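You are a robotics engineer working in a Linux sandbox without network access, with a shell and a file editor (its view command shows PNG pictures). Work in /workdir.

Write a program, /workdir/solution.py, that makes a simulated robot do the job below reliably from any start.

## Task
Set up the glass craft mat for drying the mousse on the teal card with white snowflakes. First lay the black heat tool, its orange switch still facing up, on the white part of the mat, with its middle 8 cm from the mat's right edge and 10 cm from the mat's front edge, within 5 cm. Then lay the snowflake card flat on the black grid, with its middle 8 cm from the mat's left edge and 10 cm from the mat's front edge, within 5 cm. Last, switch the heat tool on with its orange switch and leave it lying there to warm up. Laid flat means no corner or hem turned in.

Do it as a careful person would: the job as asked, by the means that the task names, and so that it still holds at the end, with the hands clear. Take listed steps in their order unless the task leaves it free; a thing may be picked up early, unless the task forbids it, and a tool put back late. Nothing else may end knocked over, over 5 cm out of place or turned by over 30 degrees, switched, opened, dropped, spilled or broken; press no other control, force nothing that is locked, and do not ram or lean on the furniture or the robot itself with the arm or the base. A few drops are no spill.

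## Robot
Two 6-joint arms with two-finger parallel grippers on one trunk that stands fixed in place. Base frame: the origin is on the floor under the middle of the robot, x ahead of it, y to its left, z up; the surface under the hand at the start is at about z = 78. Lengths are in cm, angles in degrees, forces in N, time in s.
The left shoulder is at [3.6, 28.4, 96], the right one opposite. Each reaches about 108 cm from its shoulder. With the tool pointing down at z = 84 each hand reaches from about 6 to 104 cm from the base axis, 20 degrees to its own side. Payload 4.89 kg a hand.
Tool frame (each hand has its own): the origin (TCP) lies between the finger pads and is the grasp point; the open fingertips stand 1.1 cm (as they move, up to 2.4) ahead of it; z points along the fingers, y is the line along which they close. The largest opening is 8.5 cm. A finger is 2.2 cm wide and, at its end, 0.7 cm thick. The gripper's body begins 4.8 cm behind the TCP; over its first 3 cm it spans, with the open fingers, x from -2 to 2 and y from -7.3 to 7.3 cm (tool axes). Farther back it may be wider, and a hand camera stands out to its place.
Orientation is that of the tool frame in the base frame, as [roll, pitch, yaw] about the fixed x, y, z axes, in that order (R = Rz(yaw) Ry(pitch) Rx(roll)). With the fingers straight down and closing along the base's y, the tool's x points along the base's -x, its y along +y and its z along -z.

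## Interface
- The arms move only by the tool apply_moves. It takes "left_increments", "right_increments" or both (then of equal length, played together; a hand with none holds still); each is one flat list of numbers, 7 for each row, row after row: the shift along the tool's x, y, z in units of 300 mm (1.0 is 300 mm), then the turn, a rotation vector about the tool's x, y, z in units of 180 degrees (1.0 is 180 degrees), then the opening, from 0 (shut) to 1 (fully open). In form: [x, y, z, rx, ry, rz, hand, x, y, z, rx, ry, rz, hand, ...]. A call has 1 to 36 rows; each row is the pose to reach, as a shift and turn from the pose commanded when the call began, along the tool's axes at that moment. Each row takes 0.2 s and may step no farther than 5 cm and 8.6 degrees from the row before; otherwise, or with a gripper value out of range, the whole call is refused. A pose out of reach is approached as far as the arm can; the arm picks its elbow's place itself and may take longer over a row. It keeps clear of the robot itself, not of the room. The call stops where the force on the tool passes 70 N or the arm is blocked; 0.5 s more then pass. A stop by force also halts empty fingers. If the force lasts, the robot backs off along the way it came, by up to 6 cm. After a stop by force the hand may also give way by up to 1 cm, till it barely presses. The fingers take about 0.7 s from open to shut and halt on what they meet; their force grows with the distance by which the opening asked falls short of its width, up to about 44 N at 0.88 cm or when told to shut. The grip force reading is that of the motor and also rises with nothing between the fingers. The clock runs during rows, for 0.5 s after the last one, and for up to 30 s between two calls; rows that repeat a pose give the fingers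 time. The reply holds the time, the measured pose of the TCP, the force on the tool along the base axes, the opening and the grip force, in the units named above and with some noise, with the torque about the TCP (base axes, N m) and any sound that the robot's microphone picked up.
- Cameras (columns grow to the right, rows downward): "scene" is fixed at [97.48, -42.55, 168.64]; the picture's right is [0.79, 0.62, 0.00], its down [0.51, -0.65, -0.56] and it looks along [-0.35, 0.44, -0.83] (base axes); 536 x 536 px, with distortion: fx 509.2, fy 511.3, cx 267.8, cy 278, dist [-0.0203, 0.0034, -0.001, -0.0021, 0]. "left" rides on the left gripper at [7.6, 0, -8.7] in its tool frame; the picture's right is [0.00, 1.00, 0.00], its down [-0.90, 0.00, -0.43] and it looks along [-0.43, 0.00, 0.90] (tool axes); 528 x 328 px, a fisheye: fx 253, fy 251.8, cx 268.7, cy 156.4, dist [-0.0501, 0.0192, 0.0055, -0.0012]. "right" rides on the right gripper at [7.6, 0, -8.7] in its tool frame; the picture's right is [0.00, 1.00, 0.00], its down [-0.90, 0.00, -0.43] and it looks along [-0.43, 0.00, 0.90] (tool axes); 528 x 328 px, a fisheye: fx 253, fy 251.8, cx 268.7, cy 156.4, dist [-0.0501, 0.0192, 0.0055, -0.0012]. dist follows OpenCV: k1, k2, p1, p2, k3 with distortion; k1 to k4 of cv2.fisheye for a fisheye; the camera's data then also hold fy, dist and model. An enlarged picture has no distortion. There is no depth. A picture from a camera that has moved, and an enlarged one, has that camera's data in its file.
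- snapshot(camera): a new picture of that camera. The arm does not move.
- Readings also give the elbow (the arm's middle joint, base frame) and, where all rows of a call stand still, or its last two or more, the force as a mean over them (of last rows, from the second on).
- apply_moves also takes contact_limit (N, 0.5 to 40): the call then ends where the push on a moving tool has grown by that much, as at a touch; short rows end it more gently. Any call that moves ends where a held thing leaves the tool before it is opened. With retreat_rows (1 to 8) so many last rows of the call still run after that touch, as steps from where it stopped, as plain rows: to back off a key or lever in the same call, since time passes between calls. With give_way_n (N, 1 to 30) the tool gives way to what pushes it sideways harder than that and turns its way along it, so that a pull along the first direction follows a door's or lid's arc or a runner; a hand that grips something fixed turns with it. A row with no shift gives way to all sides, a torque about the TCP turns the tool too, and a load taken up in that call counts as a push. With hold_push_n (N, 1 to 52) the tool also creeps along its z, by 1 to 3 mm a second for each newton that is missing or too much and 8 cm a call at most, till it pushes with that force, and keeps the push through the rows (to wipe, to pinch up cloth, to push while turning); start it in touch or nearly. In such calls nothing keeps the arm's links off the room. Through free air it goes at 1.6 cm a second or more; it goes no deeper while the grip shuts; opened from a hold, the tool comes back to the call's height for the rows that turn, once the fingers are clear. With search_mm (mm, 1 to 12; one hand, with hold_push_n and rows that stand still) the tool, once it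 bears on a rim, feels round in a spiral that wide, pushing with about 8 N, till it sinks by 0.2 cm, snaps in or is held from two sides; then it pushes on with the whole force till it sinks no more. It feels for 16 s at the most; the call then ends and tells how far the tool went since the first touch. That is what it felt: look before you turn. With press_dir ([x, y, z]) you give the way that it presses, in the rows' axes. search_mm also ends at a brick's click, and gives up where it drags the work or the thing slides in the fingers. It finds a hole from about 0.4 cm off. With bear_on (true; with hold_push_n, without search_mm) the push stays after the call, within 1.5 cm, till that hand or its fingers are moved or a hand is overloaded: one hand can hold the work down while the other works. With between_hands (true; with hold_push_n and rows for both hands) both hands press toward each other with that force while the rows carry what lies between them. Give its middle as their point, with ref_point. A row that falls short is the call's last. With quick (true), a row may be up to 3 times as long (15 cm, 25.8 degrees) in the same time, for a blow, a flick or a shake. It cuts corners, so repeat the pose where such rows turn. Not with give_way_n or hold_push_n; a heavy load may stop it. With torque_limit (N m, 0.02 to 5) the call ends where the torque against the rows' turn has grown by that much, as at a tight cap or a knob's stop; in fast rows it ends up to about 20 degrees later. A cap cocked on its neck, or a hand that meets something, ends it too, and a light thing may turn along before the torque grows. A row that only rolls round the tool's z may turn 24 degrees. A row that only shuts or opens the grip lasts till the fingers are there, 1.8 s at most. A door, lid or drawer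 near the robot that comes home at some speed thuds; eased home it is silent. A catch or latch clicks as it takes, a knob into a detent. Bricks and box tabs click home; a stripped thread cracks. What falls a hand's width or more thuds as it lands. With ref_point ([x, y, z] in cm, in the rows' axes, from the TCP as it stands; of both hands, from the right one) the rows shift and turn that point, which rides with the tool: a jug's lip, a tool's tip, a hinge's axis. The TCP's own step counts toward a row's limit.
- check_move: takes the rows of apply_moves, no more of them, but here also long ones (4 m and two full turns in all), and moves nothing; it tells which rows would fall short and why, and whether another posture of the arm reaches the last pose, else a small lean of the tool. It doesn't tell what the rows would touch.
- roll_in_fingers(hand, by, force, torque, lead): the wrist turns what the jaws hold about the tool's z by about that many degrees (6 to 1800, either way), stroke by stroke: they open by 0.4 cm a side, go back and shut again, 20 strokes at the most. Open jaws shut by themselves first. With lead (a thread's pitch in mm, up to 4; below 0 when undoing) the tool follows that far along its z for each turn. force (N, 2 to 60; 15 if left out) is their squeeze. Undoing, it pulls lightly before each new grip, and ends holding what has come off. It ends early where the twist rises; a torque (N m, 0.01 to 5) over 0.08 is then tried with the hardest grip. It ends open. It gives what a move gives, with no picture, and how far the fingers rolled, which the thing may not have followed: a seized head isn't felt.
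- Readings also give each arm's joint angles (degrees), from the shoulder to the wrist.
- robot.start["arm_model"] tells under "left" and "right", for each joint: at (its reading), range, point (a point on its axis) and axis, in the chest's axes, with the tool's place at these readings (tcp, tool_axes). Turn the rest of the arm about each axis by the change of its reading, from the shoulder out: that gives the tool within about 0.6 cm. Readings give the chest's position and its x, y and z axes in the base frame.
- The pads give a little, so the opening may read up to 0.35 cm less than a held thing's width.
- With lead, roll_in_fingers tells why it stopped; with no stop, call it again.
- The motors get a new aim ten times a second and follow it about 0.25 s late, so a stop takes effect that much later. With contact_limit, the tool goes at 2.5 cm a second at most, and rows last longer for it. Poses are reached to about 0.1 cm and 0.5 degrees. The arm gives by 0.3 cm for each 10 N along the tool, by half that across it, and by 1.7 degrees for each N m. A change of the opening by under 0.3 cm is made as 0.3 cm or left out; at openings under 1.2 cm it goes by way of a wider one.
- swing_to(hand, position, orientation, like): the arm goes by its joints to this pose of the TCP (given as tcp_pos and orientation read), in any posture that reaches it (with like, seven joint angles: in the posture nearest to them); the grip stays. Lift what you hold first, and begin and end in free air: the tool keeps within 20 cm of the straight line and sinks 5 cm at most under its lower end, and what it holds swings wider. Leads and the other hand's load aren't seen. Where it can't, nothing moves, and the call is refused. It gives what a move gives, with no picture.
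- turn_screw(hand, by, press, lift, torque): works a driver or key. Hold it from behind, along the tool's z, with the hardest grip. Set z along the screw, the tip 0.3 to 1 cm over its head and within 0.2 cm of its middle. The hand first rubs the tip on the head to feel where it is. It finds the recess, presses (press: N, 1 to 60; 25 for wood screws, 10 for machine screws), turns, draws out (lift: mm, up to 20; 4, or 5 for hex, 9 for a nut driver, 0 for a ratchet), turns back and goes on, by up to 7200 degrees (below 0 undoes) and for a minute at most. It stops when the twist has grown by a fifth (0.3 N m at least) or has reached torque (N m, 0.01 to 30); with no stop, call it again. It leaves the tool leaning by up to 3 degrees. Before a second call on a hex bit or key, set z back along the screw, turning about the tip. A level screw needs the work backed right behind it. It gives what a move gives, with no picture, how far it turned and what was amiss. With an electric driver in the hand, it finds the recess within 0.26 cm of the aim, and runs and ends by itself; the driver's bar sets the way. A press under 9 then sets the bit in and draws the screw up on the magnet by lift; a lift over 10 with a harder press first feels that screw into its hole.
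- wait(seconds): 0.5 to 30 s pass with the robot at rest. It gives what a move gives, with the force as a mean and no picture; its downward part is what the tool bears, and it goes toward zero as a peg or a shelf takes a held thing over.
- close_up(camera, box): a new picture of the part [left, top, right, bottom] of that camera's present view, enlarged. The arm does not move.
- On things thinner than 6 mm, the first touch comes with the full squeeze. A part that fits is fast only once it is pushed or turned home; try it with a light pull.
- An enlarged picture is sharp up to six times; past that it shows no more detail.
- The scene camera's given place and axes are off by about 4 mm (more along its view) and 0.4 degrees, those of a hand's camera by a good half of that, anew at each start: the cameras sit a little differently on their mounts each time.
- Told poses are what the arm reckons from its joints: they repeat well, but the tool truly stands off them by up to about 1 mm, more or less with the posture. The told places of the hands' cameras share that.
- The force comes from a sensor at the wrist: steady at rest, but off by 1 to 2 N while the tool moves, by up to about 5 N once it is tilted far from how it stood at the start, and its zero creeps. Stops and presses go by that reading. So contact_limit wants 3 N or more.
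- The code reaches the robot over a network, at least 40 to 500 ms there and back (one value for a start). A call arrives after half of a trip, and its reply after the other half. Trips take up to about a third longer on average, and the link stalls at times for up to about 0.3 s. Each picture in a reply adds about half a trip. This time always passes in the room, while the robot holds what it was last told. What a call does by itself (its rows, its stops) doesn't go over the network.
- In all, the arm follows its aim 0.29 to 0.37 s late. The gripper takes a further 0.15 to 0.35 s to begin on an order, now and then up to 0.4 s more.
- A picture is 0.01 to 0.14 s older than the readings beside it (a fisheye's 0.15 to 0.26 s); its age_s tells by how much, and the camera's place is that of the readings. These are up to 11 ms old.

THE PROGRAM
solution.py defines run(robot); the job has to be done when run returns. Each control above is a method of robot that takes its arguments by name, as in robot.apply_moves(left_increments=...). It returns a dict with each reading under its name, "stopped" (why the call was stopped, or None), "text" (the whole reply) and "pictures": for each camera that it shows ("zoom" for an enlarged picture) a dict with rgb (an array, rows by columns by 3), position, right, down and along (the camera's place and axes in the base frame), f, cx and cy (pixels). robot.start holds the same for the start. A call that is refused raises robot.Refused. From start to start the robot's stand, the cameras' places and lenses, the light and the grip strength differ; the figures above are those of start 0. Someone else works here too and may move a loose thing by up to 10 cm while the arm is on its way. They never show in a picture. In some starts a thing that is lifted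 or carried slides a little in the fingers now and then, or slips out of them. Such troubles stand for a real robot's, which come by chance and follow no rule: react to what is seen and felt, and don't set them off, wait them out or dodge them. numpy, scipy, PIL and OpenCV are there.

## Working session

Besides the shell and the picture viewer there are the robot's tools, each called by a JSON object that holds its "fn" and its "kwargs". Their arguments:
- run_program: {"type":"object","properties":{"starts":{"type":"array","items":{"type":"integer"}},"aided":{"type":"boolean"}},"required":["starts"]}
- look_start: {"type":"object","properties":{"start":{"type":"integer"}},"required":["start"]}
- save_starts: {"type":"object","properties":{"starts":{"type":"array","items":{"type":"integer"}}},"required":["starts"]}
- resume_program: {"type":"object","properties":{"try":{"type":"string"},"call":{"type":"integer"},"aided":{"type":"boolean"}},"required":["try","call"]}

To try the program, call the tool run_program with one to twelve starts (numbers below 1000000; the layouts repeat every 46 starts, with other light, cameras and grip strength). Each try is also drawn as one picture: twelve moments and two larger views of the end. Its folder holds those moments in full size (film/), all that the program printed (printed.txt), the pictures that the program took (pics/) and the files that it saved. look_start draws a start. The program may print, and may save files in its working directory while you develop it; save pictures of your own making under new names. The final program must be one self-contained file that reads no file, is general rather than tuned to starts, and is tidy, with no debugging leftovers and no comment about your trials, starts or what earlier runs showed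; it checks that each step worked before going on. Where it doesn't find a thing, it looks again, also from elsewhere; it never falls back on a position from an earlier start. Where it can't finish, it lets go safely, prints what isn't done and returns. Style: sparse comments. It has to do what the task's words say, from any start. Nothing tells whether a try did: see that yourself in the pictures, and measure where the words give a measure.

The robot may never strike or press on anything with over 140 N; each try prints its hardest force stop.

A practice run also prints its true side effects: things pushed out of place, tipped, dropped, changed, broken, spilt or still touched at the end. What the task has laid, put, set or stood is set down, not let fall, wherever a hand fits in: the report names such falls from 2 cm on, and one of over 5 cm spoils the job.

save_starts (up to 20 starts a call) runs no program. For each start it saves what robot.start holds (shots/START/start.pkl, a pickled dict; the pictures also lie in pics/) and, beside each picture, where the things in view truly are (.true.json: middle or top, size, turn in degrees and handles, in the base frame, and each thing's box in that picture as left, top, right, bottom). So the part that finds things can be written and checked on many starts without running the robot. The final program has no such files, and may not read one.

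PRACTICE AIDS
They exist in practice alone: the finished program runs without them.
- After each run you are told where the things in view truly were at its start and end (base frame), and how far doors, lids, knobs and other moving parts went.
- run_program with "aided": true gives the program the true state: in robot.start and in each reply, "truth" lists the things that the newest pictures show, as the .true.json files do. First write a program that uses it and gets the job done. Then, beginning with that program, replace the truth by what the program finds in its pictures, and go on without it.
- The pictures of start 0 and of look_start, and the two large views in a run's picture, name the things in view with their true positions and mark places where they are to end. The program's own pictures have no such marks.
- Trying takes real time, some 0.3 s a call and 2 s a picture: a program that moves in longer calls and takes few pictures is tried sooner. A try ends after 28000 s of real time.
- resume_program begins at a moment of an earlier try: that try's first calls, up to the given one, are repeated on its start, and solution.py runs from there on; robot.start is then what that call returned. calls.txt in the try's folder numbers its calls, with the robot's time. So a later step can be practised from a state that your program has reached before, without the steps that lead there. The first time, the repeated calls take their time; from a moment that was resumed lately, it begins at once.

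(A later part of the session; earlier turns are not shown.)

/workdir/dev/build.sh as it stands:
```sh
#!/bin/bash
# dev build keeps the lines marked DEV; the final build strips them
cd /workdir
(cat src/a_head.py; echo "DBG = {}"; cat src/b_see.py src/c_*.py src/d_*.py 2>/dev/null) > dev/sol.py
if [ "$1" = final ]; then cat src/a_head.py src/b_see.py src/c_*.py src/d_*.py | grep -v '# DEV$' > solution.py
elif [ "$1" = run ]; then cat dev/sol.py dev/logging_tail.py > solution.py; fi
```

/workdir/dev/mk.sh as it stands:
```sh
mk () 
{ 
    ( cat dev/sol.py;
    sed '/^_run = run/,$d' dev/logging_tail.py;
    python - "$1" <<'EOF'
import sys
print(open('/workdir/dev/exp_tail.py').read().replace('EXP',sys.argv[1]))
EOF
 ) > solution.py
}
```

```bash
cd /workdir && sed -n 80,100p runs/028_start13/calls.txt | cut -c1-160; grep -n "" runs/028_start13/log.txt | sed -n 95,135p | cut -c1-220; cat runs/033_start13/printed.txt | head -20
```

```text
80 122.7 s apply_moves
81 124.5 s apply_moves
82 124.7 s snapshot
83 127.5 s apply_moves
84 127.8 s snapshot
85 129.7 s apply_moves
86 132.3 s apply_moves
87 132.5 s snapshot
88 137.7 s apply_moves
89 139.1 s apply_moves
90 141.1 s apply_moves
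91 141.3 s snapshot
92 149.4 s apply_moves
93 149.6 s snapshot
94 152.2 s apply_moves
95 154.4 s apply_moves
96 157.0 s apply_moves
97 159.0 s apply_moves
98 159.2 s snapshot
99 161.4 s apply_moves
100 161.6 s snapshot
95:   # ring_offset 0.98 None {'centre': [72.7, -24.7, 83.5], 'yaw': -8.0, 'tilt': 11}
96:67 R 12 [69.66, -24.29, 81.3] [180.0, 0.1, 171.1] F [-1.2, 0.4, 0.3] w 5.16 19.8 {'contact_limit': 7.0}   t 105.9
97:68 R 3 [69.65, -24.28, 81.3] [180.0, 0.1, 171.1] F [-0.2, 0.0, 0.0] w 6.8 0.1    t 107.8
98:69 R 6 [69.67, -24.28, 85.25] [180.0, 0.1, 171.1] F [-0.1, -0.2, -0.4] w 6.8 0.0    t 109.8
99:70 R 5 [69.65, -24.3, 90.73] [180.0, 0.1, 171.0] F [-0.4, 0.0, -0.5] w 6.8 0.1    t 111.6
100:71 R 7 [66.94, -24.69, 108.61] [179.8, 9.8, -177.1] F [-0.2, -0.3, -0.4] w 6.8 0.1    t 113.8
101:=========== real job
102:   # find_mat [79.5, -2.0, 78.7, 0.0, 0.0, 3.0] 0.72 
103:72 snap left
104:73 snap right
105:   # find_mat [79.5, -2.0, 78.7, 0.0, 0.0, 3.0] 0.72 
106:   # find_jars [[92.35, -26.48, 81.3], [85.35, -18.08, 81.3], [65.35, -23.08, 81.3]] [[[92.3, -26.5], 0.87], [[85.3, -18.1], 0.59], [[65.3, -23.1], 0.46], [[82.9, -35.3], 0.41], [[76.1, -29.5], 0.35]] 
107:74 snap right
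108:   # find_tool [72.46, -25.11, 81.3, -0.0, 0.0, -10.13] [0.15, 0.11, [0.15, 0.06, 0.05]] {'centre': [72.7, -24.8, 81.3], 'yaw': -8.0, 'tilt': 2}
109:75 R 7 [69.58, -24.61, 90.76] [-179.7, 0.2, 170.2] F [0.1, -0.2, -0.3] w 6.8 0.1    t 119.9
110:76 snap right
111:   # find_tool [72.49, -24.94, 81.3, 0.36, 0.0, -9.62] [0.14, 0.12, [0.14, 0.05, 0.01]] {'centre': [72.7, -24.8, 81.3], 'yaw': -8.0, 'tilt': 2}
112:77 R 7 [66.92, -24.72, 108.71] [179.8, 9.9, -177.2] F [-0.1, 0.0, -1.0] w 6.8 0.0    t 122.7
113:78 L 3 [64.7, 19.17, 108.76] [180.0, 9.9, -176.9] F [0.1, 0.2, 0.3] w 6.84 0.1    t 124.5
114:79 snap left
115:   # find_card [83.82, 10.72, 78.7, 0.0, 0.0, -76.37] [[84.0, 11.0, [15.0, 11.9], 1.11, 0.78]] {'centre': [83.7, 10.8, 78.7]}
116:80 L 9 [83.31, 11.29, 93.89] [-179.9, 11.9, 133.1] F [0.0, 0.2, -0.1] w 6.84 0.1    t 127.5
117:81 snap left
118:   # find_card [83.65, 10.77, 78.7, 0.0, 0.0, -76.33] [[84.0, 11.0, [14.6, 11.3], 1.09, 0.91]] {'centre': [83.7, 10.8, 78.7]}
119:   # bare_spot [84.08, 12.83, 78.7] None 
120:82 L 3 [83.31, 11.29, 93.89] [-179.9, 11.9, 133.1] F [-0.2, 0.4, -0.4] w 5.04 0.2    t 129.7
121:83 L 9 [84.58, 12.37, 81.89] [-179.9, 11.9, 133.1] F [-0.4, 0.2, -0.1] w 5.04 0.0    t 132.3
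122:84 snap left
123:   # card_is_at True [2224.0, 1.0, 0.0] {'centre': [83.7, 10.8, 78.7]}
124:85 L 34 [84.6, 12.34, 81.06] [-179.9, 11.9, 133.1] F [-0.3, 0.4, 1.8] w 5.04 0.6 {'contact_limit': 3.0} STOP stopped in row 22 (left hand): the force on the tool changed by as much as was a  t 137.7
125:86 L 3 [84.57, 12.35, 81.05] [-179.8, 11.9, 133.1] F [-0.6, 0.6, 4.3] w 5.04 0.1 {'hold_push_n': 3.9}   t 139.1
126:87 L 6 [81.26, 14.56, 81.04] [-179.8, 12.0, 133.1] F [0.7, -0.6, 4.0] w 5.04 0.4 {'hold_push_n': 3.9}   t 141.1
127:88 snap left
128:   # card_is_at True [2077.0, 1.0, 0.0] {'centre': [80.1, 13.2, 78.7]}
129:89 L 36 [68.88, 20.77, 81.03] [-179.7, 12.1, -147.6] F [0.8, -0.7, 3.8] w 5.04 0.7 {'hold_push_n': 3.9}   t 149.4
130:90 snap left
131:   # card_is_at True [2057.0, 1.0, 0.0] {'centre': [70.1, 19.4, 78.7]}
132:91 L 8 [68.93, 20.79, 81.49] [-179.8, 12.1, -147.7] F [0.5, -0.6, -0.1] w 5.04 0.0    t 152.2
133:92 L 7 [68.86, 20.77, 90.75] [-179.8, 12.1, -147.7] F [0.1, -0.7, 0.0] w 5.04 0.0    t 154.4
134:93 L 9 [69.73, 19.68, 93.84] [179.8, 12.1, 161.1] F [-0.3, -0.3, -0.9] w 5.04 0.0    t 157.0
135:94 L 3 [69.73, 19.68, 93.84] [179.8, 12.1, 161.1] F [-0.2, -0.2, -0.7] w 6.84 0.1    t 159.0
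 [68.89 20.79 81.03] [ 0.8 -0.7  3.8] 5.04 [70.1, 19.4, 78.7] yaw 0.0 [78.7 78.7 78.7 78.8]
jerk [68.91 20.76 82.88] [ 0.  -0.6 -0.4] 5.04 [69.4, 18.9, 80.3] yaw -9.6 [82.1 79.4 78.7 81. ]
False (2444, np.float64(0.9954991816693944), np.float64(0.22587719298245615))
over [69.84 21.39 81.66] [ 0.  -0.6 -0.2] 5.04 [69.2, 17.3, 78.7] yaw 7.0 [78.7 78.7 78.7 78.7]
down [69.87 21.37 81.05] [ 0.3 -0.3 -0.3] 5.04 [69.2, 17.3, 78.7] yaw 7.0 [78.7 78.7 78.7 78.7]
heel 20 [69.82 21.36 83.06] [-0.3  0.1 -0.8] 5.04 [69.2, 17.3, 78.7] yaw 7.0 [78.7 78.7 78.7 78.7]
False (2124, np.float64(0.8545197740112994), np.float64(0.4601113172541744))
over [68.27 20.38 81.6 ] [ 0.4 -0.6  0.5] 5.04 [69.2, 17.3, 78.7] yaw 7.0 [78.7 78.7 78.7 78.7]
down [68.29 20.34 81.12] [ 0.8 -0.1  3.5] 5.04 [69.2, 17.4, 78.7] yaw 2.9 [78.7 78.7 78.7 78.7]
heel -35 [68.28 20.39 83.1 ] [ 0.5 -0.5  0. ] 5.04 [69.2, 17.4, 78.7] yaw 2.9 [78.7 78.7 78.7 78.7]
False (2781, np.float64(0.8813376483279396), np.float64(0.2969543147208122))
over [70.12 21.59 81.57] [ 0.  -0.1 -0.7] 5.04 [69.2, 17.4, 78.7] yaw 2.9 [78.7 78.7 78.7 78.7]
down [70.13 21.59 81.09] [-0.4 -0.5  0.1] 5.04 [69.2, 17.4, 78.7] yaw 2.9 [78.7 78.7 78.7 78.7]
heel 30 [70.13 21.61 83.08] [ 0.4 -0.3 -1.1] 5.04 [69.2, 17.4, 78.7] yaw 2.9 [78.7 78.7 78.7 78.7]
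False (2004, np.float64(0.8662674650698603), np.float64(0.4965986394557823))
 [70.16 21.58 90.67] [-0.4 -0.5 -0.9] 5.04 [69.2, 17.4, 78.7] yaw 2.9 [78.7 78.7 78.7 78.7]
```

```bash
cd /workdir && dev/build.sh && source dev/mk.sh && mk "job=Job(robot); job.left=h; h.opening=NARROW; job.right.opening=OPEN; job.mat=Pose(79.5,-2.0,78.7,0,0,3.0); tell()
    _m=h.move
    def mv(*a,**k):
        r=_m(*a,**k); tell(str(np.round(h.pose[3:]))); return r
    h.move=mv
    job.leave_card(Pose(70.1,19.4,78.7,0,0,3.0)); print(DBG)
    h.rise(); h.move=_m; job.lay_card(); tell()"
```

```text
(no output)
```

{"fn": "resume_program", "kwargs": {"try": "028_start13", "call": 92, "aided": true}}

```text
start 13: the program ran to its end; ended at 201 s after 36 calls; force stops 0; side effects: none; picture: runs/034_start13/film.png
truly, at the start (base frame, cm): heat tool middle [70.6, -9.1, 81.3], turned 48.0 degrees; white mixing field top [72.3, -26.7, 78.7], turned -87.0 degrees; teal snowflake card middle [77.0, 3.6, 78.7], its own corners [[68.3, 4.9, 78.7], [78.1, -5.2, 78.8], [85.8, 2.4, 78.7], [76.0, 12.4, 78.7]], 100% lying open; black grid top [70.1, 20.2, 78.7], turned -87.0 degrees; heat tool switch middle [68.3, -11.7, 84.1], turned to -0.0 degrees (shut 0.0, open 14.0); craft spatula middle [47.3, -12.4, 78.6], turned 3.0 degrees; wire stand middle [74.8, -11.2, 81.3], turned to 0.0 degrees (shut 0.0, open 65.0); plain teal card middle [63.7, 36.9, 78.0], its own corners [[57.5, 43.3, 78.0], [59.2, 29.4, 78.0], [69.9, 30.6, 78.0], [68.3, 44.5, 78.0]], 100% lying open; right tape strip middle [75.0, -14.3, 78.9], turned -87.0 degrees
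truly, at the end (base frame, cm): heat tool middle [72.7, -24.8, 81.3], turned -8.0 degrees; white mixing field top [72.3, -26.7, 78.7], turned -87.0 degrees; teal snowflake card middle [70.1, 19.6, 78.7], its own corners [[63.5, 13.8, 78.7], [77.5, 14.7, 78.7], [76.7, 25.5, 78.7], [62.8, 24.6, 78.7]], 100% lying open; black grid top [70.1, 20.2, 78.7], turned -87.0 degrees; heat tool switch middle [69.2, -24.4, 84.1], turned to 0.0 degrees (shut 0.0, open 14.0); wire stand middle [73.2, -29.5, 81.1], turned to 0.0 degrees (shut 0.0, open 65.0); right tape strip middle [75.0, -14.3, 78.9], turned -87.0 degrees; heat tool cord middle [69.0, -40.9, 78.8]; pearl mousse jar middle [85.1, -18.1, 80.2], turned -12.0 degrees; plain teal card middle [63.7, 36.9, 78.0], its own corners [[57.5, 43.3, 78.0], [59.2, 29.4, 78.0], [69.9, 30.6, 78.0], [68.3, 44.5, 78.0]], 100% lying open; snowflake stencil middle [74.1, -6.8, 78.7], turned -81.0 degrees; left tape strip middle [70.4, -0.9, 78.9], turned -87.0 degrees; white card middle [77.2, 38.1, 78.0], its own corners [[72.1, 45.3, 78.0], [71.5, 31.3, 78.0], [82.3, 30.9, 78.0], [82.9, 44.9, 78.0]], 100% lying open; far tape strip middle [82.6, -4.2, 78.9], turned -87.0 degrees; pearl jar lid middle [93.4, -26.4, 79.4], turned -87.0 degrees; glass craft mat middle [79.5, -1.7, 78.3], turned -87.0 degrees
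truly, parts that move: heat tool switch turns from 0 (shut) to 14 (open) degrees: -0 at the start, -0 to -0 on the way, 0 at the end; wire stand turns from 0 (shut) to 65 (open) degrees: 0 at the start, 0 to 0 on the way, 0 at the end
 [68.89 20.79 81.03] [ 0.8 -0.7  3.8] 5.04 [70.1, 19.4, 78.7] yaw 0.0 [78.7 78.7 78.7 78.8]
[ -0. -12.  32.] [68.94 20.77 81.46] [ 0.1 -0.5  0. ] 5.04 [69.6, 18.9, 79.1] yaw -8.2 [79.8 78.8 78.7 79.4]
[ -0. -12.  32.] [68.84 20.8  83.47] [ 0.1 -0.3  0.4] 5.04 [69.3, 18.9, 80.9] yaw -10.6 [83.1 79.8 78.7 81.6]
[ -1. -12.  32.] [68.9  20.75 81.99] [ 0.  -0.5  0.1] 5.04 [69.5, 18.9, 79.5] yaw -9.1 [80.6 78.9 78.7 80. ]
[-0. 28. 33.] [70.06 21.52 81.86] [ 0.  -0.3 -0.4] 5.04 [69.3, 17.7, 78.7] yaw 10.3 [78.7 78.7 78.7 78.7]
[ -0. -12.  32.] [68.95 20.81 82.01] [0.4 0.  0. ] 5.04 [69.3, 17.7, 78.7] yaw 10.3 [78.7 78.7 78.7 78.7]
{'card_at': (2508, np.float64(0.9936204146730463), np.float64(0.21961620469083157))}
[ -0. -12.  32.] [68.85 20.83 90.7 ] [ 0.1 -0.8 -0.4] 5.04 [69.3, 17.7, 78.7] yaw 10.3 [78.7 78.7 78.7 78.7]
 [ 64.57  19.24 108.7 ] [ 0.  -0.4 -0.3] 6.84 [70.1, 19.6, 78.7] yaw 3.7 [78.7 78.7 78.7 78.7]
```

```bash
cd /workdir && dev/build.sh run
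```

```text
(no output)
```

{"fn": "run_program", "kwargs": {"starts": [200,201,202,203,204,205,206,207]}}

```text
start 200: the program ran to its end; ended at 114 s after 81 calls; force stops 0; side effects: none; picture: runs/035_start200/film.png
truly, at the start (base frame, cm): heat tool middle [72.4, -5.1, 81.3], turned 49.0 degrees; white mixing field top [74.4, -22.8, 78.7], turned -87.0 degrees; teal snowflake card middle [78.7, 7.6, 78.7], its own corners [[70.0, 8.8, 78.7], [79.9, -1.1, 78.8], [87.5, 6.5, 78.7], [77.6, 16.4, 78.7]], 100% lying open; black grid top [71.6, 24.2, 78.7], turned -87.0 degrees; heat tool switch middle [70.2, -7.8, 84.1], turned to -0.0 degrees (shut 0.0, open 14.0); plain teal card middle [65.0, 40.8, 78.0], its own corners [[58.8, 47.0, 78.0], [60.6, 33.2, 78.0], [71.3, 34.6, 78.0], [69.5, 48.4, 78.0]], 100% lying open; white card middle [78.5, 42.1, 78.0], its own corners [[73.3, 49.3, 78.0], [72.9, 35.3, 78.0], [83.7, 35.0, 78.0], [84.1, 49.0, 78.0]], 100% lying open; left tape strip middle [72.2, 3.0, 78.9], turned -87.0 degrees; craft spatula middle [49.2, -8.8, 78.6], turned 3.0 degrees
truly, at the end (base frame, cm): heat tool middle [74.6, -20.6, 81.3], turned -6.0 degrees; white mixing field top [74.4, -22.8, 78.7], turned -87.0 degrees; teal snowflake card middle [71.5, 23.4, 78.7], its own corners [[65.0, 17.4, 78.7], [79.0, 18.6, 78.7], [78.1, 29.3, 78.7], [64.1, 28.2, 78.7]], 100% lying open; black grid top [71.6, 24.2, 78.7], turned -87.0 degrees; heat tool switch middle [71.1, -20.3, 84.1], turned to 14.0 degrees (shut 0.0, open 14.0); wire stand middle [75.3, -25.2, 81.1], turned to 0.0 degrees (shut 0.0, open 65.0); right tape strip middle [76.9, -10.3, 78.9], turned -87.0 degrees; heat tool cord middle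 [71.1, -37.0, 78.8]; pearl mousse jar middle [87.0, -14.0, 80.2], turned -12.0 degrees; plain teal card middle [65.0, 40.8, 78.0], its own corners [[58.8, 47.0, 78.0], [60.6, 33.2, 78.0], [71.3, 34.6, 78.0], [69.5, 48.4, 78.0]], 100% lying open; snowflake stencil middle [75.9, -2.8, 78.7], turned -80.0 degrees; left tape strip middle [72.2, 3.0, 78.9], turned -87.0 degrees; white card middle [78.5, 42.1, 78.0], its own corners [[73.3, 49.3, 78.0], [72.9, 35.3, 78.0], [83.7, 35.0, 78.0], [84.1, 49.0, 78.0]], 100% lying open; far tape strip middle [84.4, -0.1, 78.9], turned -87.0 degrees; pearl jar lid middle [95.4, -22.2, 79.4], turned -87.0 degrees; craft spatula middle [49.2, -8.8, 78.6], turned 3.0 degrees
truly, parts that move: heat tool switch turns from 0 (shut) to 14 (open) degrees: -0 at the start, -0 to 14 on the way, 14 at the end; wire stand turns from 0 (shut) to 65 (open) degrees: 0 at the start, 0 to 0 on the way, 0 at the end

start 201: the program ran to its end; ended at 135 s after 81 calls; force stops 0; side effects: none; picture: runs/035_start201/film.png
truly, at the start (base frame, cm): heat tool middle [69.4, -17.6, 81.3], turned 41.0 degrees; white mixing field top [68.9, -35.3, 78.7], turned -95.0 degrees; teal snowflake card middle [77.4, -5.9, 78.7], its own corners [[68.9, -3.5, 78.7], [77.3, -14.7, 78.8], [85.9, -8.2, 78.7], [77.5, 3.0, 78.7]], 100% lying open; black grid top [72.6, 11.5, 78.7], turned -95.0 degrees; heat tool switch middle [66.8, -19.9, 84.1], turned to -0.0 degrees (shut 0.0, open 14.0); craft spatula middle [45.8, -17.9, 78.6], turned -5.0 degrees; wire stand middle [73.3, -20.3, 81.3], turned to 0.0 degrees (shut 0.0, open 65.0); right tape strip middle [73.1, -23.4, 78.9], turned -95.0 degrees; snowflake stencil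 middle [73.1, -15.8, 78.7], turned -88.0 degrees; plain teal card middle [68.5, 28.9, 78.0], its own corners [[63.2, 36.0, 78.0], [63.0, 22.0, 78.0], [73.8, 21.8, 78.0], [74.0, 35.8, 78.0]], 100% lying open; left tape strip middle [70.3, -9.5, 78.9], turned -95.0 degrees; heat tool cord middle [68.2, -50.7, 78.8]; pearl mousse jar middle [82.6, -28.4, 80.2], turned -20.0 degrees
truly, at the end (base frame, cm): heat tool middle [69.5, -33.5, 81.3], turned -14.0 degrees; white mixing field top [68.9, -35.3, 78.7], turned -95.0 degrees; teal snowflake card middle [72.6, 10.6, 78.7], its own corners [[65.3, 5.5, 78.7], [79.3, 4.8, 78.7], [79.8, 15.6, 78.7], [65.8, 16.3, 78.7]], 100% lying open; black grid top [72.6, 11.5, 78.7], turned -95.0 degrees; heat tool switch middle [66.1, -32.8, 84.1], turned to 14.0 degrees (shut 0.0, open 14.0); wire stand middle [69.5, -38.2, 81.1], turned to 0.0 degrees (shut 0.0, open 65.0); right tape strip middle [73.1, -23.4, 78.9], turned -95.0 degrees; heat tool cord middle [63.5, -49.0, 78.8]; pearl mousse jar middle [82.6, -28.4, 80.2], turned -20.0 degrees; plain teal card middle [68.5, 28.9, 78.0], its own corners [[63.2, 36.0, 78.0], [63.0, 22.0, 78.0], [73.8, 21.8, 78.0], [74.0, 35.8, 78.0]], 100% lying open; snowflake stencil middle [73.1, -15.8, 78.7], turned -88.0 degrees; left tape strip middle [70.3, -9.5, 78.9], turned -95.0 degrees; white card middle [82.0, 28.3, 78.0], its own corners [[77.9, 36.1, 78.0], [75.5, 22.3, 78.0], [86.2, 20.5, 78.0], [88.5, 34.3, 78.0]], 100% lying open; far tape strip middle [81.9, -14.3, 78.9], turned -95.0 degrees; pearl jar lid middle [89.7, -37.7, 79.4], turned -95.0 degrees; glass craft mat middle [79.2, -11.5, 78.3], turned -95.0 degrees
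truly, parts that move: heat tool switch turns from 0 (shut) to 14 (open) degrees: -0 at the start, -0 to 14 on the way, 14 at the end; wire stand turns from 0 (shut) to 65 (open) degrees: 0 at the start, 0 to 0 on the way, 0 at the end

start 202: the program ran to its end; ended at 110 s after 77 calls; force stops 0; side effects: none; picture: runs/035_start202/film.png
truly, at the start (base frame, cm): heat tool middle [76.1, -21.8, 81.3], turned 39.0 degrees; white mixing field top [74.9, -39.5, 78.7], turned -97.0 degrees; teal snowflake card middle [84.5, -10.4, 78.7], its own corners [[76.1, -7.7, 78.7], [84.1, -19.2, 78.8], [93.0, -13.1, 78.7], [85.0, -1.5, 78.7]], 100% lying open; black grid top [80.5, 7.2, 78.7], turned -97.0 degrees; heat tool switch middle [73.3, -24.0, 84.1], turned to -0.0 degrees (shut 0.0, open 14.0); craft spatula middle [52.5, -21.2, 78.6], turned -7.0 degrees
truly, at the end (base frame, cm): heat tool middle [75.0, -37.6, 81.3], turned -18.0 degrees; white mixing field top [74.9, -39.5, 78.7], turned -97.0 degrees; teal snowflake card middle [80.1, 6.4, 78.7], its own corners [[72.4, 2.1, 78.7], [86.2, 0.1, 78.7], [87.8, 10.8, 78.7], [73.9, 12.8, 78.7]], 100% lying open; black grid top [80.5, 7.2, 78.7], turned -97.0 degrees; heat tool switch middle [71.6, -36.6, 84.1], turned to 14.0 degrees (shut 0.0, open 14.0); wire stand middle [74.7, -42.3, 81.1], turned to 0.0 degrees (shut 0.0, open 65.0); right tape strip middle [79.6, -27.7, 78.9], turned -97.0 degrees; heat tool cord middle [69.0, -52.8, 78.8]; pearl mousse jar middle [88.8, -33.1, 80.2], turned -22.0 degrees; plain teal card middle [77.0, 24.7, 78.0], its own corners [[72.0, 32.0, 78.0], [71.3, 18.0, 78.0], [82.1, 17.4, 78.0], [82.8, 31.4, 78.0]], 100% lying open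; snowflake stencil middle [79.9, -20.1, 78.7], turned -90.0 degrees; left tape strip middle [77.2, -13.7, 78.9], turned -97.0 degrees; white card middle [90.5, 23.6, 78.0], its own corners [[86.6, 31.6, 78.0], [83.8, 17.9, 78.0], [94.3, 15.6, 78.0], [97.2, 29.3, 78.0]], 100% lying open; far tape strip middle [88.7, -19.0, 78.9], turned -97.0 degrees; craft spatula middle [52.5, -21.2, 78.6], turned -7.0 degrees; glass craft mat middle [86.1, -16.1, 78.3], turned -97.0 degrees
truly, parts that move: heat tool switch turns from 0 (shut) to 14 (open) degrees: -0 at the start, -0 to 14 on the way, 14 at the end; wire stand turns from 0 (shut) to 65 (open) degrees: 0 at the start, 0 to 0 on the way, 0 at the end

start 203: the program ran to its end; ended at 121 s after 77 calls; force stops 0; side effects: none; picture: runs/035_start203/film.png
truly, at the start (base frame, cm): heat tool middle [73.0, -8.0, 81.3], turned 49.0 degrees; white mixing field top [75.0, -25.6, 78.7], turned -86.0 degrees; teal snowflake card middle [79.3, 4.8, 78.7], its own corners [[70.5, 5.9, 78.7], [80.4, -4.0, 78.8], [88.0, 3.6, 78.7], [78.1, 13.5, 78.7]], 100% lying open; black grid top [72.0, 21.3, 78.7], turned -86.0 degrees; heat tool switch middle [70.7, -10.7, 84.1], turned to -0.0 degrees (shut 0.0, open 14.0); craft spatula middle [49.7, -11.7, 78.6], turned 4.0 degrees; wire stand middle [77.2, -10.1, 81.3], turned to 0.0 degrees (shut 0.0, open 65.0); right tape strip middle [77.5, -13.2, 78.9], turned -86.0 degrees; heat tool cord middle [76.5, -41.0, 78.8]; plain teal card middle [65.5, 37.9, 78.0], its own corners [[59.2, 44.1, 78.0], [61.0, 30.2, 78.0], [71.8, 31.7, 78.0], [69.9, 45.5, 78.0]], 100% lying open
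truly, at the end (base frame, cm): heat tool middle [75.3, -23.0, 81.3], turned -6.0 degrees; white mixing field top [75.0, -25.6, 78.7], turned -86.0 degrees; teal snowflake card middle [72.2, 20.9, 78.7], its own corners [[65.7, 14.9, 78.7], [79.7, 16.1, 78.7], [78.8, 26.8, 78.7], [64.8, 25.7, 78.7]], 100% lying open; black grid top [72.0, 21.3, 78.7], turned -86.0 degrees; heat tool switch middle [71.9, -22.8, 84.1], turned to 14.0 degrees (shut 0.0, open 14.0); wire stand middle [76.0, -27.7, 81.1], turned to 0.0 degrees (shut 0.0, open 65.0); right tape strip middle [77.5, -13.2, 78.9], turned -86.0 degrees; heat tool cord middle [71.9, -39.7, 78.8]; pearl mousse jar middle [87.6, -16.8, 80.2], turned -11.0 degrees; plain teal card middle [65.5, 37.9, 78.0], its own corners [[59.2, 44.1, 78.0], [61.0, 30.2, 78.0], [71.8, 31.7, 78.0], [69.9, 45.5, 78.0]], 100% lying open; snowflake stencil middle [76.4, -5.7, 78.7], turned -80.0 degrees; left tape strip middle [72.7, 0.1, 78.9], turned -86.0 degrees; white card middle [78.9, 39.2, 78.0], its own corners [[73.7, 46.4, 78.0], [73.3, 32.4, 78.0], [84.1, 32.1, 78.0], [84.5, 46.1, 78.0]], 100% lying open; far tape strip middle [84.9, -3.0, 78.9], turned -86.0 degrees; pearl jar lid middle [96.0, -25.0, 79.4], turned -86.0 degrees; craft spatula middle [49.7, -11.7, 78.6], turned 4.0 degrees
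truly, parts that move: heat tool switch turns from 0 (shut) to 14 (open) degrees: -0 at the start, -0 to 14 on the way, 14 at the end; wire stand turns from 0 (shut) to 65 (open) degrees: 0 at the start, 0 to 0 on the way, 0 at the end

start 204: the program ran to its end; ended at 126 s after 81 calls; force stops 0; side effects: none; picture: runs/035_start204/film.png
truly, at the start (base frame, cm): heat tool middle [75.9, -13.0, 81.3], turned 43.0 degrees; white mixing field top [76.0, -30.7, 78.7], turned -93.0 degrees; teal snowflake card middle [83.5, -1.0, 78.7], its own corners [[74.9, 1.1, 78.7], [83.7, -9.8, 78.8], [92.1, -3.0, 78.7], [83.3, 7.9, 78.7]], 100% lying open; black grid top [78.1, 16.2, 78.7], turned -93.0 degrees; heat tool switch middle [73.3, -15.4, 84.1], turned to -0.0 degrees (shut 0.0, open 14.0); craft spatula middle [52.4, -14.2, 78.6], turned -3.0 degrees
truly, at the end (base frame, cm): heat tool middle [76.5, -28.8, 81.3], turned -12.0 degrees; white mixing field top [76.0, -30.7, 78.7], turned -93.0 degrees; teal snowflake card middle [77.6, 15.5, 78.7], its own corners [[70.5, 10.3, 78.7], [84.5, 9.9, 78.7], [84.8, 20.7, 78.7], [70.8, 21.1, 78.7]], 100% lying open; black grid top [78.1, 16.2, 78.7], turned -93.0 degrees; heat tool switch middle [73.1, -28.2, 84.1], turned to 14.0 degrees (shut 0.0, open 14.0); wire stand middle [76.7, -33.5, 81.1], turned to 0.0 degrees (shut 0.0, open 65.0); right tape strip middle [79.8, -18.6, 78.9], turned -93.0 degrees; heat tool cord middle [71.3, -44.5, 78.8]; pearl mousse jar middle [89.5, -23.3, 80.2], turned -18.0 degrees; plain teal card middle [73.3, 33.5, 78.0], its own corners [[67.8, 40.3, 78.0], [68.1, 26.3, 78.0], [78.9, 26.6, 78.0], [78.6, 40.6, 78.0]], 100% lying open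; snowflake stencil middle [79.6, -11.0, 78.7], turned -86.0 degrees; left tape strip middle [76.5, -4.9, 78.9], turned -93.0 degrees; white card middle [86.9, 33.4, 78.0], its own corners [[82.4, 41.0, 78.0], [80.6, 27.1, 78.0], [91.3, 25.7, 78.0], [93.1, 39.6, 78.0]], 100% lying open; far tape strip middle [88.3, -9.3, 78.9], turned -93.0 degrees; pearl jar lid middle [96.9, -32.4, 79.4], turned -93.0 degrees; craft spatula middle [52.4, -14.2, 78.6], turned -3.0 degrees
truly, parts that move: heat tool switch turns from 0 (shut) to 14 (open) degrees: -0 at the start, -0 to 14 on the way, 14 at the end; wire stand turns from 0 (shut) to 65 (open) degrees: 0 at the start, 0 to 0 on the way, 0 at the end

start 205: the program ran to its end; ended at 119 s after 79 calls; force stops 0; side effects: none; picture: runs/035_start205/film.png
truly, at the start (base frame, cm): heat tool middle [70.7, -13.6, 81.3], turned 45.0 degrees; white mixing field top [71.3, -31.3, 78.7], turned -91.0 degrees; teal snowflake card middle [77.9, -1.4, 78.7], its own corners [[69.3, 0.4, 78.7], [78.4, -10.2, 78.8], [86.6, -3.2, 78.7], [77.5, 7.5, 78.7]], 100% lying open; black grid top [72.0, 15.7, 78.7], turned -91.0 degrees; heat tool switch middle [68.2, -16.1, 84.1], turned to -0.0 degrees (shut 0.0, open 14.0); wire stand middle [74.7, -16.1, 81.3], turned to 0.0 degrees (shut 0.0, open 65.0); craft spatula middle [47.2, -15.4, 78.6], turned -1.0 degrees; right tape strip middle [74.7, -19.1, 78.9], turned -91.0 degrees; snowflake stencil middle [74.3, -11.5, 78.7], turned -84.0 degrees; heat tool cord middle [71.6, -46.8, 78.8]; left tape strip middle [71.0, -5.5, 78.9], turned -91.0 degrees; plain teal card middle [66.8, 32.7, 78.0], its own corners [[61.0, 39.4, 78.0], [61.8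, 25.5, 78.0], [72.6, 26.0, 78.0], [71.8, 40.0, 78.0]], 100% lying open; pearl mousse jar middle [84.5, -23.6, 80.2], turned -16.0 degrees
truly, at the end (base frame, cm): heat tool middle [71.2, -29.1, 81.3], turned -12.0 degrees; white mixing field top [71.3, -31.3, 78.7], turned -91.0 degrees; teal snowflake card middle [72.2, 15.2, 78.7], its own corners [[65.1, 9.9, 78.7], [79.1, 9.6, 78.7], [79.3, 20.4, 78.7], [65.3, 20.7, 78.7]], 100% lying open; black grid top [72.0, 15.7, 78.7], turned -91.0 degrees; heat tool switch middle [67.8, -28.5, 84.1], turned to 14.0 degrees (shut 0.0, open 14.0); wire stand middle [71.4, -33.8, 81.1], turned to 0.0 degrees (shut 0.0, open 65.0); right tape strip middle [74.7, -19.1, 78.9], turned -91.0 degrees; heat tool cord middle [66.9, -45.1, 78.8]; pearl mousse jar middle [84.5, -23.6, 80.2], turned -16.0 degrees; plain teal card middle [66.8, 32.7, 78.0], its own corners [[61.0, 39.4, 78.0], [61.8, 25.5, 78.0], [72.6, 26.0, 78.0], [71.8, 40.0, 78.0]], 100% lying open; snowflake stencil middle [74.3, -11.5, 78.7], turned -84.0 degrees; left tape strip middle [71.0, -5.5, 78.9], turned -91.0 degrees; white card middle [80.3, 33.0, 78.0], its own corners [[75.7, 40.5, 78.0], [74.2, 26.6, 78.0], [85.0, 25.5, 78.0], [86.4, 39.4, 78.0]], 100% lying open; far tape strip middle [83.0, -9.5, 78.9], turned -91.0 degrees; craft spatula middle [47.2, -15.4, 78.6], turned -1.0 degrees; pearl jar lid middle [92.3, -32.4, 79.4], turned -91.0 degrees
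truly, parts that move: heat tool switch turns from 0 (shut) to 14 (open) degrees: -0 at the start, -0 to 14 on the way, 14 at the end; wire stand turns from 0 (shut) to 65 (open) degrees: 0 at the start, 0 to 0 on the way, 0 at the end

start 206: the program ran to its end; ended at 114 s after 77 calls; force stops 0; side effects: none; picture: runs/035_start206/film.png
truly, at the start (base frame, cm): heat tool middle [79.4, -5.7, 81.3], turned 51.0 degrees; white mixing field top [82.1, -23.2, 78.7], turned -84.0 degrees; teal snowflake card middle [85.1, 7.3, 78.7], its own corners [[76.3, 8.1, 78.7], [86.6, -1.4, 78.8], [93.9, 6.5, 78.7], [83.6, 16.0, 78.7]], 100% lying open; black grid top [77.2, 23.5, 78.7], turned -84.0 degrees; heat tool switch middle [77.2, -8.4, 84.1], turned to -0.0 degrees (shut 0.0, open 14.0); craft spatula middle [56.3, -10.3, 78.6], turned 6.0 degrees; plain teal card middle [70.0, 39.9, 78.0], its own corners [[63.5, 45.8, 78.0], [65.9, 32.0, 78.0], [76.5, 33.9, 78.0], [74.1, 47.7, 78.0]], 100% lying open
truly, at the end (base frame, cm): heat tool middle [81.9, -21.2, 81.3], turned -3.0 degrees; white mixing field top [82.1, -23.2, 78.7], turned -84.0 degrees; teal snowflake card middle [77.6, 22.6, 78.7], its own corners [[71.1, 16.6, 78.7], [85.0, 17.8, 78.7], [84.1, 28.6, 78.7], [70.2, 27.4, 78.7]], 100% lying open; black grid top [77.2, 23.5, 78.7], turned -84.0 degrees; heat tool switch middle [78.5, -21.1, 84.1], turned to 14.0 degrees (shut 0.0, open 14.0); wire stand middle [82.9, -25.8, 81.1], turned to 0.0 degrees (shut 0.0, open 65.0); right tape strip middle [84.1, -10.7, 78.9], turned -84.0 degrees; heat tool cord middle [79.3, -37.7, 78.8]; pearl mousse jar middle [94.3, -13.9, 80.2], turned -9.0 degrees; plain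 teal card middle [70.0, 39.9, 78.0], its own corners [[63.5, 45.8, 78.0], [65.9, 32.0, 78.0], [76.5, 33.9, 78.0], [74.1, 47.7, 78.0]], 100% lying open; snowflake stencil middle [82.7, -3.2, 78.7], turned -78.0 degrees; left tape strip middle [78.7, 2.4, 78.9], turned -84.0 degrees; white card middle [83.4, 41.7, 78.0], its own corners [[77.9, 48.7, 78.0], [78.1, 34.7, 78.0], [88.9, 34.8, 78.0], [88.7, 48.8, 78.0]], 100% lying open; far tape strip middle [91.1, -0.2, 78.9], turned -84.0 degrees; craft spatula middle [56.3, -10.3, 78.6], turned 6.0 degrees; glass craft mat middle [87.8, 2.1, 78.3], turned -84.0 degrees
truly, parts that move: heat tool switch turns from 0 (shut) to 14 (open) degrees: -0 at the start, -0 to 14 on the way, 14 at the end; wire stand turns from 0 (shut) to 65 (open) degrees: 0 at the start, 0 to 0 on the way, 0 at the end

start 207: the program ran to its end; ended at 141 s after 90 calls; force stops 0; side effects: harm booked: mousse smeared (snow card, law craft: 0.0 to 0.0152); picture: runs/035_start207/film.png
truly, at the start (base frame, cm): heat tool middle [74.7, -11.9, 81.3], turned 46.0 degrees; white mixing field top [75.8, -29.6, 78.7], turned -89.0 degrees; teal snowflake card middle [81.6, 0.6, 78.7], its own corners [[72.9, 2.1, 78.7], [82.3, -8.3, 78.8], [90.3, -1.0, 78.7], [80.9, 9.4, 78.7]], 100% lying open; black grid top [75.3, 17.4, 78.7], turned -89.0 degrees; heat tool switch middle [72.3, -14.4, 84.1], turned to -0.0 degrees (shut 0.0, open 14.0); craft spatula middle [51.3, -14.3, 78.6], turned 1.0 degrees; plain teal card middle [69.6, 34.4, 78.0], its own corners [[63.7, 40.9, 78.0], [64.8, 27.0, 78.0], [75.6, 27.8, 78.0], [74.5, 41.8, 78.0]], 100% lying open
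truly, at the end (base frame, cm): heat tool middle [76.1, -27.4, 81.3], turned -9.0 degrees; white mixing field top [75.8, -29.6, 78.7], turned -89.0 degrees; teal snowflake card middle [75.2, 16.7, 78.7], its own corners [[68.4, 11.1, 78.7], [82.4, 11.6, 78.7], [82.0, 22.3, 78.7], [68.0, 21.9, 78.7]], 100% lying open; black grid top [75.3, 17.4, 78.7], turned -89.0 degrees; heat tool switch middle [72.6, -26.9, 84.1], turned to 14.0 degrees (shut 0.0, open 14.0); wire stand middle [76.5, -32.1, 81.1], turned to 0.0 degrees (shut 0.0, open 65.0); right tape strip middle [78.9, -17.2, 78.9], turned -89.0 degrees; heat tool cord middle [71.7, -43.6, 78.8]; pearl mousse jar middle [88.8, -21.4, 80.2], turned -14.0 degrees; plain teal card middle [69.6, 34.4, 78.0], its own corners [[63.7, 40.9, 78.0], [64.8, 27.0, 78.0], [75.6, 27.8, 78.0], [74.5, 41.8, 78.0]], 100% lying open; snowflake stencil middle [78.3, -9.7, 78.7], turned -83.0 degrees; left tape strip middle [74.8, -3.7, 78.9], turned -89.0 degrees; white card middle [83.1, 35.0, 78.0], its own corners [[78.3, 42.4, 78.0], [77.2, 28.4, 78.0], [88.0, 27.6, 78.0], [89.1, 41.6, 78.0]], 100% lying open; far tape strip middle [86.9, -7.4, 78.9], turned -89.0 degrees; pearl jar lid middle [96.8, -30.1, 79.4], turned -89.0 degrees; craft spatula middle [51.3, -14.3, 78.6], turned 1.0 degrees
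truly, parts that move: heat tool switch turns from 0 (shut) to 14 (open) degrees: -0 at the start, -0 to 14 on the way, 14 at the end; wire stand turns from 0 (shut) to 65 (open) degrees: 0 at the start, 0 to 0 on the way, 0 at the end
```

```bash
cd /workdir && grep -n -E " L |card|bare|left" runs/035_start207/log.txt | cut -c1-230; for s in 200 201 202 203 204 205 206; do echo $s; grep card_is_at runs/035_start$s/log.txt | tr -d '\n' | sed 's/# card_is_at//g'; echo; done; cat dev/cling_tail.py
```

```text
2:1 L 7 [69.37, 16.78, 108.65] [180.0, 10.0, -179.1] F [0.8, -0.5, -0.7] w 8.51 0.0    t 2.6
4:3 snap left
70:50 L 3 [69.36, 16.79, 108.66] [180.0, 10.1, -179.1] F [0.1, -0.2, -0.3] w 6.84 0.0    t 76.0
71:51 snap left
72:   # find_card [81.5, 0.8, 78.7, 0.0, 0.0, -48.0] [[82.0, 1.0, [0.0, 0.0], 1.0, 0.78]] 
73:52 L 9 [81.06, 1.31, 93.86] [-179.8, 12.0, 126.9] F [0.8, -0.1, -0.5] w 6.84 0.1    t 79.6
74:53 snap left
75:   # find_card [81.7, 0.8, 78.7, 0.0, 0.0, -48.0] [[82.0, 1.0, [0.0, 0.0], 1.0, 0.91]] 
76:   # bare_spot [80.41, 3.27, 78.7] None 
77:54 L 3 [81.05, 1.33, 93.86] [-179.8, 12.0, 126.9] F [0.8, 0.4, -0.2] w 5.04 0.0    t 82.4
78:55 L 9 [80.82, 2.81, 81.96] [-179.8, 12.0, 126.9] F [0.5, 0.6, -0.5] w 5.04 0.1    t 85.0
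79:56 snap left
80:   # card_is_at True [2110.0, 1.0, 0.0] 
81:57 L 35 [80.86, 2.78, 80.92] [179.7, 12.0, 126.8] F [0.8, -0.1, 0.7] w 5.04 0.2 {'contact_limit': 3.0} STOP stopped in row 27 (left hand): the force on the tool changed by as much as was a  t 91.3
82:58 L 3 [80.87, 2.77, 80.91] [179.7, 12.0, 126.8] F [0.2, 0.6, 5.2] w 5.04 1.1 {'hold_push_n': 3.5}   t 92.7
83:59 L 6 [79.34, 6.46, 80.9] [179.7, 12.1, 126.8] F [0.9, -0.6, 2.8] w 5.04 0.1 {'hold_push_n': 3.5}   t 94.8
84:60 snap left
85:   # card_is_at True [1946.0, 0.99, 0.0] 
86:61 L 27 [73.12, 17.46, 80.93] [179.7, 12.4, 175.9] F [1.4, -0.6, 2.7] w 5.04 0.5 {'hold_push_n': 3.5}   t 101.3
87:62 snap left
88:   # card_is_at True [1952.0, 0.99, 0.0] 
89:63 L 8 [73.01, 17.51, 81.31] [179.7, 12.2, 175.9] F [1.6, 0.1, -1.1] w 5.04 0.1    t 104.0
90:64 L 3 [73.11, 17.46, 83.36] [179.7, 12.2, 175.9] F [0.6, 0.4, -0.9] w 5.04 0.1    t 105.4
91:65 snap left
92:   # card_is_at True [2347.0, 1.0, 0.0] 
93:66 L 6 [73.15, 17.45, 90.68] [179.7, 12.2, 175.9] F [1.1, 0.3, -1.0] w 5.04 0.3    t 107.8
94:67 L 4 [74.44, 17.12, 93.9] [179.7, 12.2, 160.2] F [1.0, 0.1, -0.7] w 5.04 0.0    t 109.4
95:68 L 3 [74.44, 17.11, 93.89] [179.7, 12.2, 160.2] F [1.2, 0.0, -0.5] w 6.84 0.0    t 111.3
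96:69 snap left
97:   # find_card [75.3, 16.8, 78.7, 0.0, 0.0, 0.0] [[75.0, 17.0, [0.0, 0.0], 1.0, 0.89]] 
98:70 L 6 [69.5, 16.8, 108.72] [179.9, 9.8, -179.5] F [0.5, 0.5, -1.3] w 6.84 0.0    t 114.1
105:74 snap left
106:   # card_is_at True [2961.0, 1.0, 0.0] 
200
    True [2096.0, 0.97, 0.0]     True [1953.0, 1.0, 0.01]     True [1973.0, 0.99, 0.04]     True [2353.0, 1.0, 0.01]     True [2961.0, 1.0, 0.0] 
201
    True [2125.0, 1.0, 0.0]     True [1967.0, 1.0, 0.0]     True [1964.0, 1.0, 0.0]     True [2353.0, 1.0, 0.0]     True [2961.0, 1.0, 0.0] 
202
    True [2214.0, 1.0, 0.0]     True [2033.0, 0.99, 0.0]     True [2034.0, 1.0, 0.0]     True [2482.0, 0.97, 0.0]     True [2961.0, 1.0, 0.0] 
203
    True [2144.0, 1.0, 0.0]     True [1983.0, 1.0, 0.0]     True [1990.0, 0.99, 0.0]     True [2371.0, 0.99, 0.0]     True [2961.0, 1.0, 0.0] 
204
    True [2150.0, 1.0, 0.0]     True [2007.0, 0.99, 0.0]     True [1997.0, 1.0, 0.0]     True [2401.0, 1.0, 0.0]     True [2961.0, 0.98, 0.0] 
205
    True [2136.0, 1.0, 0.0]     True [1987.0, 0.99, 0.0]     True [1988.0, 0.99, 0.0]     True [2373.0, 0.99, 0.0]     True [2961.0, 1.0, 0.0] 
206
    True [2130.0, 0.99, 0.0]     True [1987.0, 0.99, 0.0]     True [1989.0, 0.99, 0.0]     True [2376.0, 0.99, 0.0]     True [2961.0, 1.0, 0.0] 

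# test harness: many short drags of the card, counting how often it clings to a fingertip
VARIANTS = VARS
def run(robot):
    k = int(round(robot.start['left_tcp_pos'][0] * 100)) % 1000
    lean, push, rel0, relw, N = VARIANTS[k % 6]
    rng = np.random.default_rng(k + SEED)
    spy = _Spy(robot); job = Job(spy); job.survey(); job.lay_tool(); job.lay_card()
    h = job.left; h.fingers(NARROW)
    home = job.mat.shifted((-5, 18, 0))
    def true():
        e = [t for t in robot.snapshot(camera='left')['truth'] if t['name'] == 'teal snowflake card'][0]
        c = np.array(e['own_corners']); d = c[1] - c[0]
        return Pose(*e['centre'][:2], MAT_Z, yaw=np.degrees(np.arctan2(d[1], d[0]))), c[:, 2].max() - MAT_Z
    out = []
    for i in range(N):
        card, _ = true()
        rel = rel0 + rng.uniform(-relw, relw)
        spot = (rng.uniform(-2.5, 2.5), rng.uniform(-1.2, 1.2), 0)
        touch = Pose(*card.at(spot), 0, -lean, card.yaw + rel).shifted((np.sign(lean) * 1.1, 0, finger_tip(NARROW)))
        if h.pose.z > 90: h.move(touch.moved(5 * UP))
        h.move(touch.moved(0.5 * UP), 2.0); p = max(push + h.force[2], 1.0)
        h.move(touch.moved(-0.5 * UP), 0.05, contact_limit=3.0)
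        h.drag(h.pose, p)
        goal = home.shifted((0, 2 * (-1) ** i, 0))._replace(yaw=-20 - rel0 + 12 * (-1) ** i)
        h.drag(h.pose.riding(card, goal), p); f = h.force[2]
        down = h.pose
        h.move(h.pose.moved(0.7 * UP), 0.1)
        c, z = true()
        _log('@@', i, np.round(spot[:2], 2), round(rel), f, 'z', round(z, 1), 'dyaw', round(wrap(c.yaw - goal.yaw), 1), 'err', round(gap(c, goal), 1))
        if z > 0.25:
            how = 'stuck'
            for name in ('jerk', 'flat', 'heel', 'heel2', 'shake', 'shake', 'shake'):
                up = down.moved(0.7 * UP)
                if name == 'jerk':
                    h.move(up.moved(1.5 * UP)); h.move(up, 1.0)
                elif name == 'shake':
                    h.play([[0, 0, -0.15, 0, 0, 0.1], [0, 0, -0.02, 0, 0, 0]] * 4 + [[0, 0, -0.02, 0, 0, 0]] * 2, quick=True); h.move(up, 1.0)
                else:
                    b = {'flat': 0, 'heel': 15, 'heel2': 30}[name]
                    mid = down.shifted((0, 0, -finger_tip(NARROW)))
                    t = Pose(mid.x, mid.y, MAT_Z, 0, b, down.yaw).shifted((0, 0, finger_tip(NARROW))).moved(1.1 * np.sin(np.radians(b)) * UP)
                    h.move(t.moved(0.6 * UP), 1.0); h.move(t.moved(-0.5 * UP), 0.05, contact_limit=3.0); h.drag(h.pose, p); h.move(h.pose.moved(0.7 * UP), 0.1)
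                if true()[1] <= 0.25:
                    how = name; break
            out.append((i, np.round(spot[:2], 1).tolist(), round(rel), round(wrap(h.pose.yaw - c.yaw)), how))
            if how == 'stuck': break
        h.move(h.pose.moved(1.0 * UP))
    print(VARIANTS[k % 6], 'trials', i + 1, out)
    job.withdraw()
```

```bash
cd /workdir && sed -n 55,72p runs/035_start207/calls.txt; cat > solution.py <<'EOF'
def run(robot):
    s=robot.start
    print(s.get('left_tcp_pos'), s.get('left_wrist_force'), s.get('text','')[:900])
EOF
grep -rl smear runs/*/ --include=*.txt | head; ls runs/035_start207
```

```text
55 85.0 s apply_moves
56 85.2 s snapshot
57 91.3 s apply_moves
58 92.7 s apply_moves
59 94.8 s apply_moves
60 94.9 s snapshot
61 101.3 s apply_moves
62 101.4 s snapshot
63 104.0 s apply_moves
64 105.4 s apply_moves
65 105.7 s snapshot
66 107.8 s apply_moves
67 109.4 s apply_moves
68 111.3 s apply_moves
69 111.5 s snapshot
70 114.1 s apply_moves
71 114.3 s snapshot
72 117.0 s apply_moves
calls.txt
film
film.png
log.txt
pics
printed.txt
solution.py
```

{"fn": "resume_program", "kwargs": {"try": "035_start207", "call": 58}}

```text
start 207: the program ran to its end; ended at 93 s after 0 calls; force stops 0; side effects: harm booked: mousse smeared (snow card, law craft: 0.0 to 0.0152); snow card is still touched; picture: runs/036_start207/film.png
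truly, at the start (base frame, cm): heat tool middle [74.7, -11.9, 81.3], turned 46.0 degrees; white mixing field top [75.8, -29.6, 78.7], turned -89.0 degrees; teal snowflake card middle [81.6, 0.6, 78.7], its own corners [[72.9, 2.1, 78.7], [82.3, -8.3, 78.8], [90.3, -1.0, 78.7], [80.9, 9.4, 78.7]], 100% lying open; black grid top [75.3, 17.4, 78.7], turned -89.0 degrees; heat tool switch middle [72.3, -14.4, 84.1], turned to -0.0 degrees (shut 0.0, open 14.0); craft spatula middle [51.3, -14.3, 78.6], turned 1.0 degrees; plain teal card middle [69.6, 34.4, 78.0], its own corners [[63.7, 40.9, 78.0], [64.8, 27.0, 78.0], [75.6, 27.8, 78.0], [74.5, 41.8, 78.0]], 100% lying open
truly, at the end (base frame, cm): heat tool middle [76.1, -27.3, 81.3], turned -9.0 degrees; white mixing field top [75.8, -29.6, 78.7], turned -89.0 degrees; teal snowflake card middle [81.7, 0.6, 78.7], its own corners [[73.0, 2.1, 78.7], [82.5, -8.2, 78.8], [90.4, -0.9, 78.7], [80.9, 9.4, 78.7]], 100% lying open; black grid top [75.3, 17.4, 78.7], turned -89.0 degrees; heat tool switch middle [72.6, -26.7, 84.1], turned to 0.0 degrees (shut 0.0, open 14.0); glass craft mat middle [83.9, -4.9, 78.3], turned -89.0 degrees; left tape strip middle [74.8, -3.7, 78.9], turned -89.0 degrees; snowflake stencil middle [78.3, -9.7, 78.7], turned -83.0 degrees; far tape strip middle [86.9, -7.4, 78.9], turned -89.0 degrees; right tape strip middle [78.9, -17.2, 78.9], turned -89.0 degrees; pearl mousse jar middle [88.8, -21.4, 80.2], turned -14.0 degrees; art brush middle [106.4, 8.2, 78.5], turned -86.0 degrees; wire stand middle [76.5, -32.0, 81.3], turned to 0.0 degrees (shut 0.0, open 65.0); sponge middle [106.6, -9.8, 79.6]; white card middle [83.1, 35.0, 78.0], its own corners [[78.3, 42.4, 78.0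], [77.2, 28.4, 78.0], [88.0, 27.6, 78.0], [89.1, 41.6, 78.0]], 100% lying open; plain teal card middle [69.6, 34.4, 78.0], its own corners [[63.7, 40.9, 78.0], [64.8, 27.0, 78.0], [75.6, 27.8, 78.0], [74.5, 41.8, 78.0]], 100% lying open
truly, parts that move: heat tool switch turns from 0 (shut) to 14 (open) degrees: -0 at the start, -0 to -0 on the way, 0 at the end; wire stand turns from 0 (shut) to 65 (open) degrees: 0 at the start, 0 to 0 on the way, 0 at the end
[80.86, 2.76, 80.89] [0.2, 0.6, 5.2] time_s: 92.7
left_tcp_pos: [80.86, 2.76, 80.89]
left_orientation: [179.7, 12.0, 126.8]
left_wrist_force: [0.2, 0.6, 5.2]
left_mean force: [0.3, 0.34, 3.39]
left_ft_torque: [-0.05, 0.18, -0.01]
left_width: 5.04
left_gripper_force: 0.3
left_joint angles: [16.5, 53.8, 0.0, 64.0, 127.6, 83.1, -36.1]
left_elbow: [38.68, 31.6, 121.09]
right_tcp_pos: [70.1, -27.3, 108.72]
right_orientation: [179.7, 9.9, -179.3]
right_wrist_force: [0.7, -0.2, 0.4]
right_mean force: [0.91, -0.13, 0.33]
right_ft_torque: [0.03, 0.12, -0.02]
right_width: 6.76
right_gripper_force: 0.1
right_joint angles: [1.1, 15.9, 0.0, 82.9, 108.7, 89.8, 0.4]
right_elbow: [17.62, -41.09, 136.9]
left joints allow a turn about the tool's z of: [140.0, -210.0]
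chest position: [0.0, 0.01, 96.0]
chest axes: [[1.0, 0.0, 0.0002], [0.0, 1.0, 0.0], [-0.0002, 0.0, 1.0]]
```

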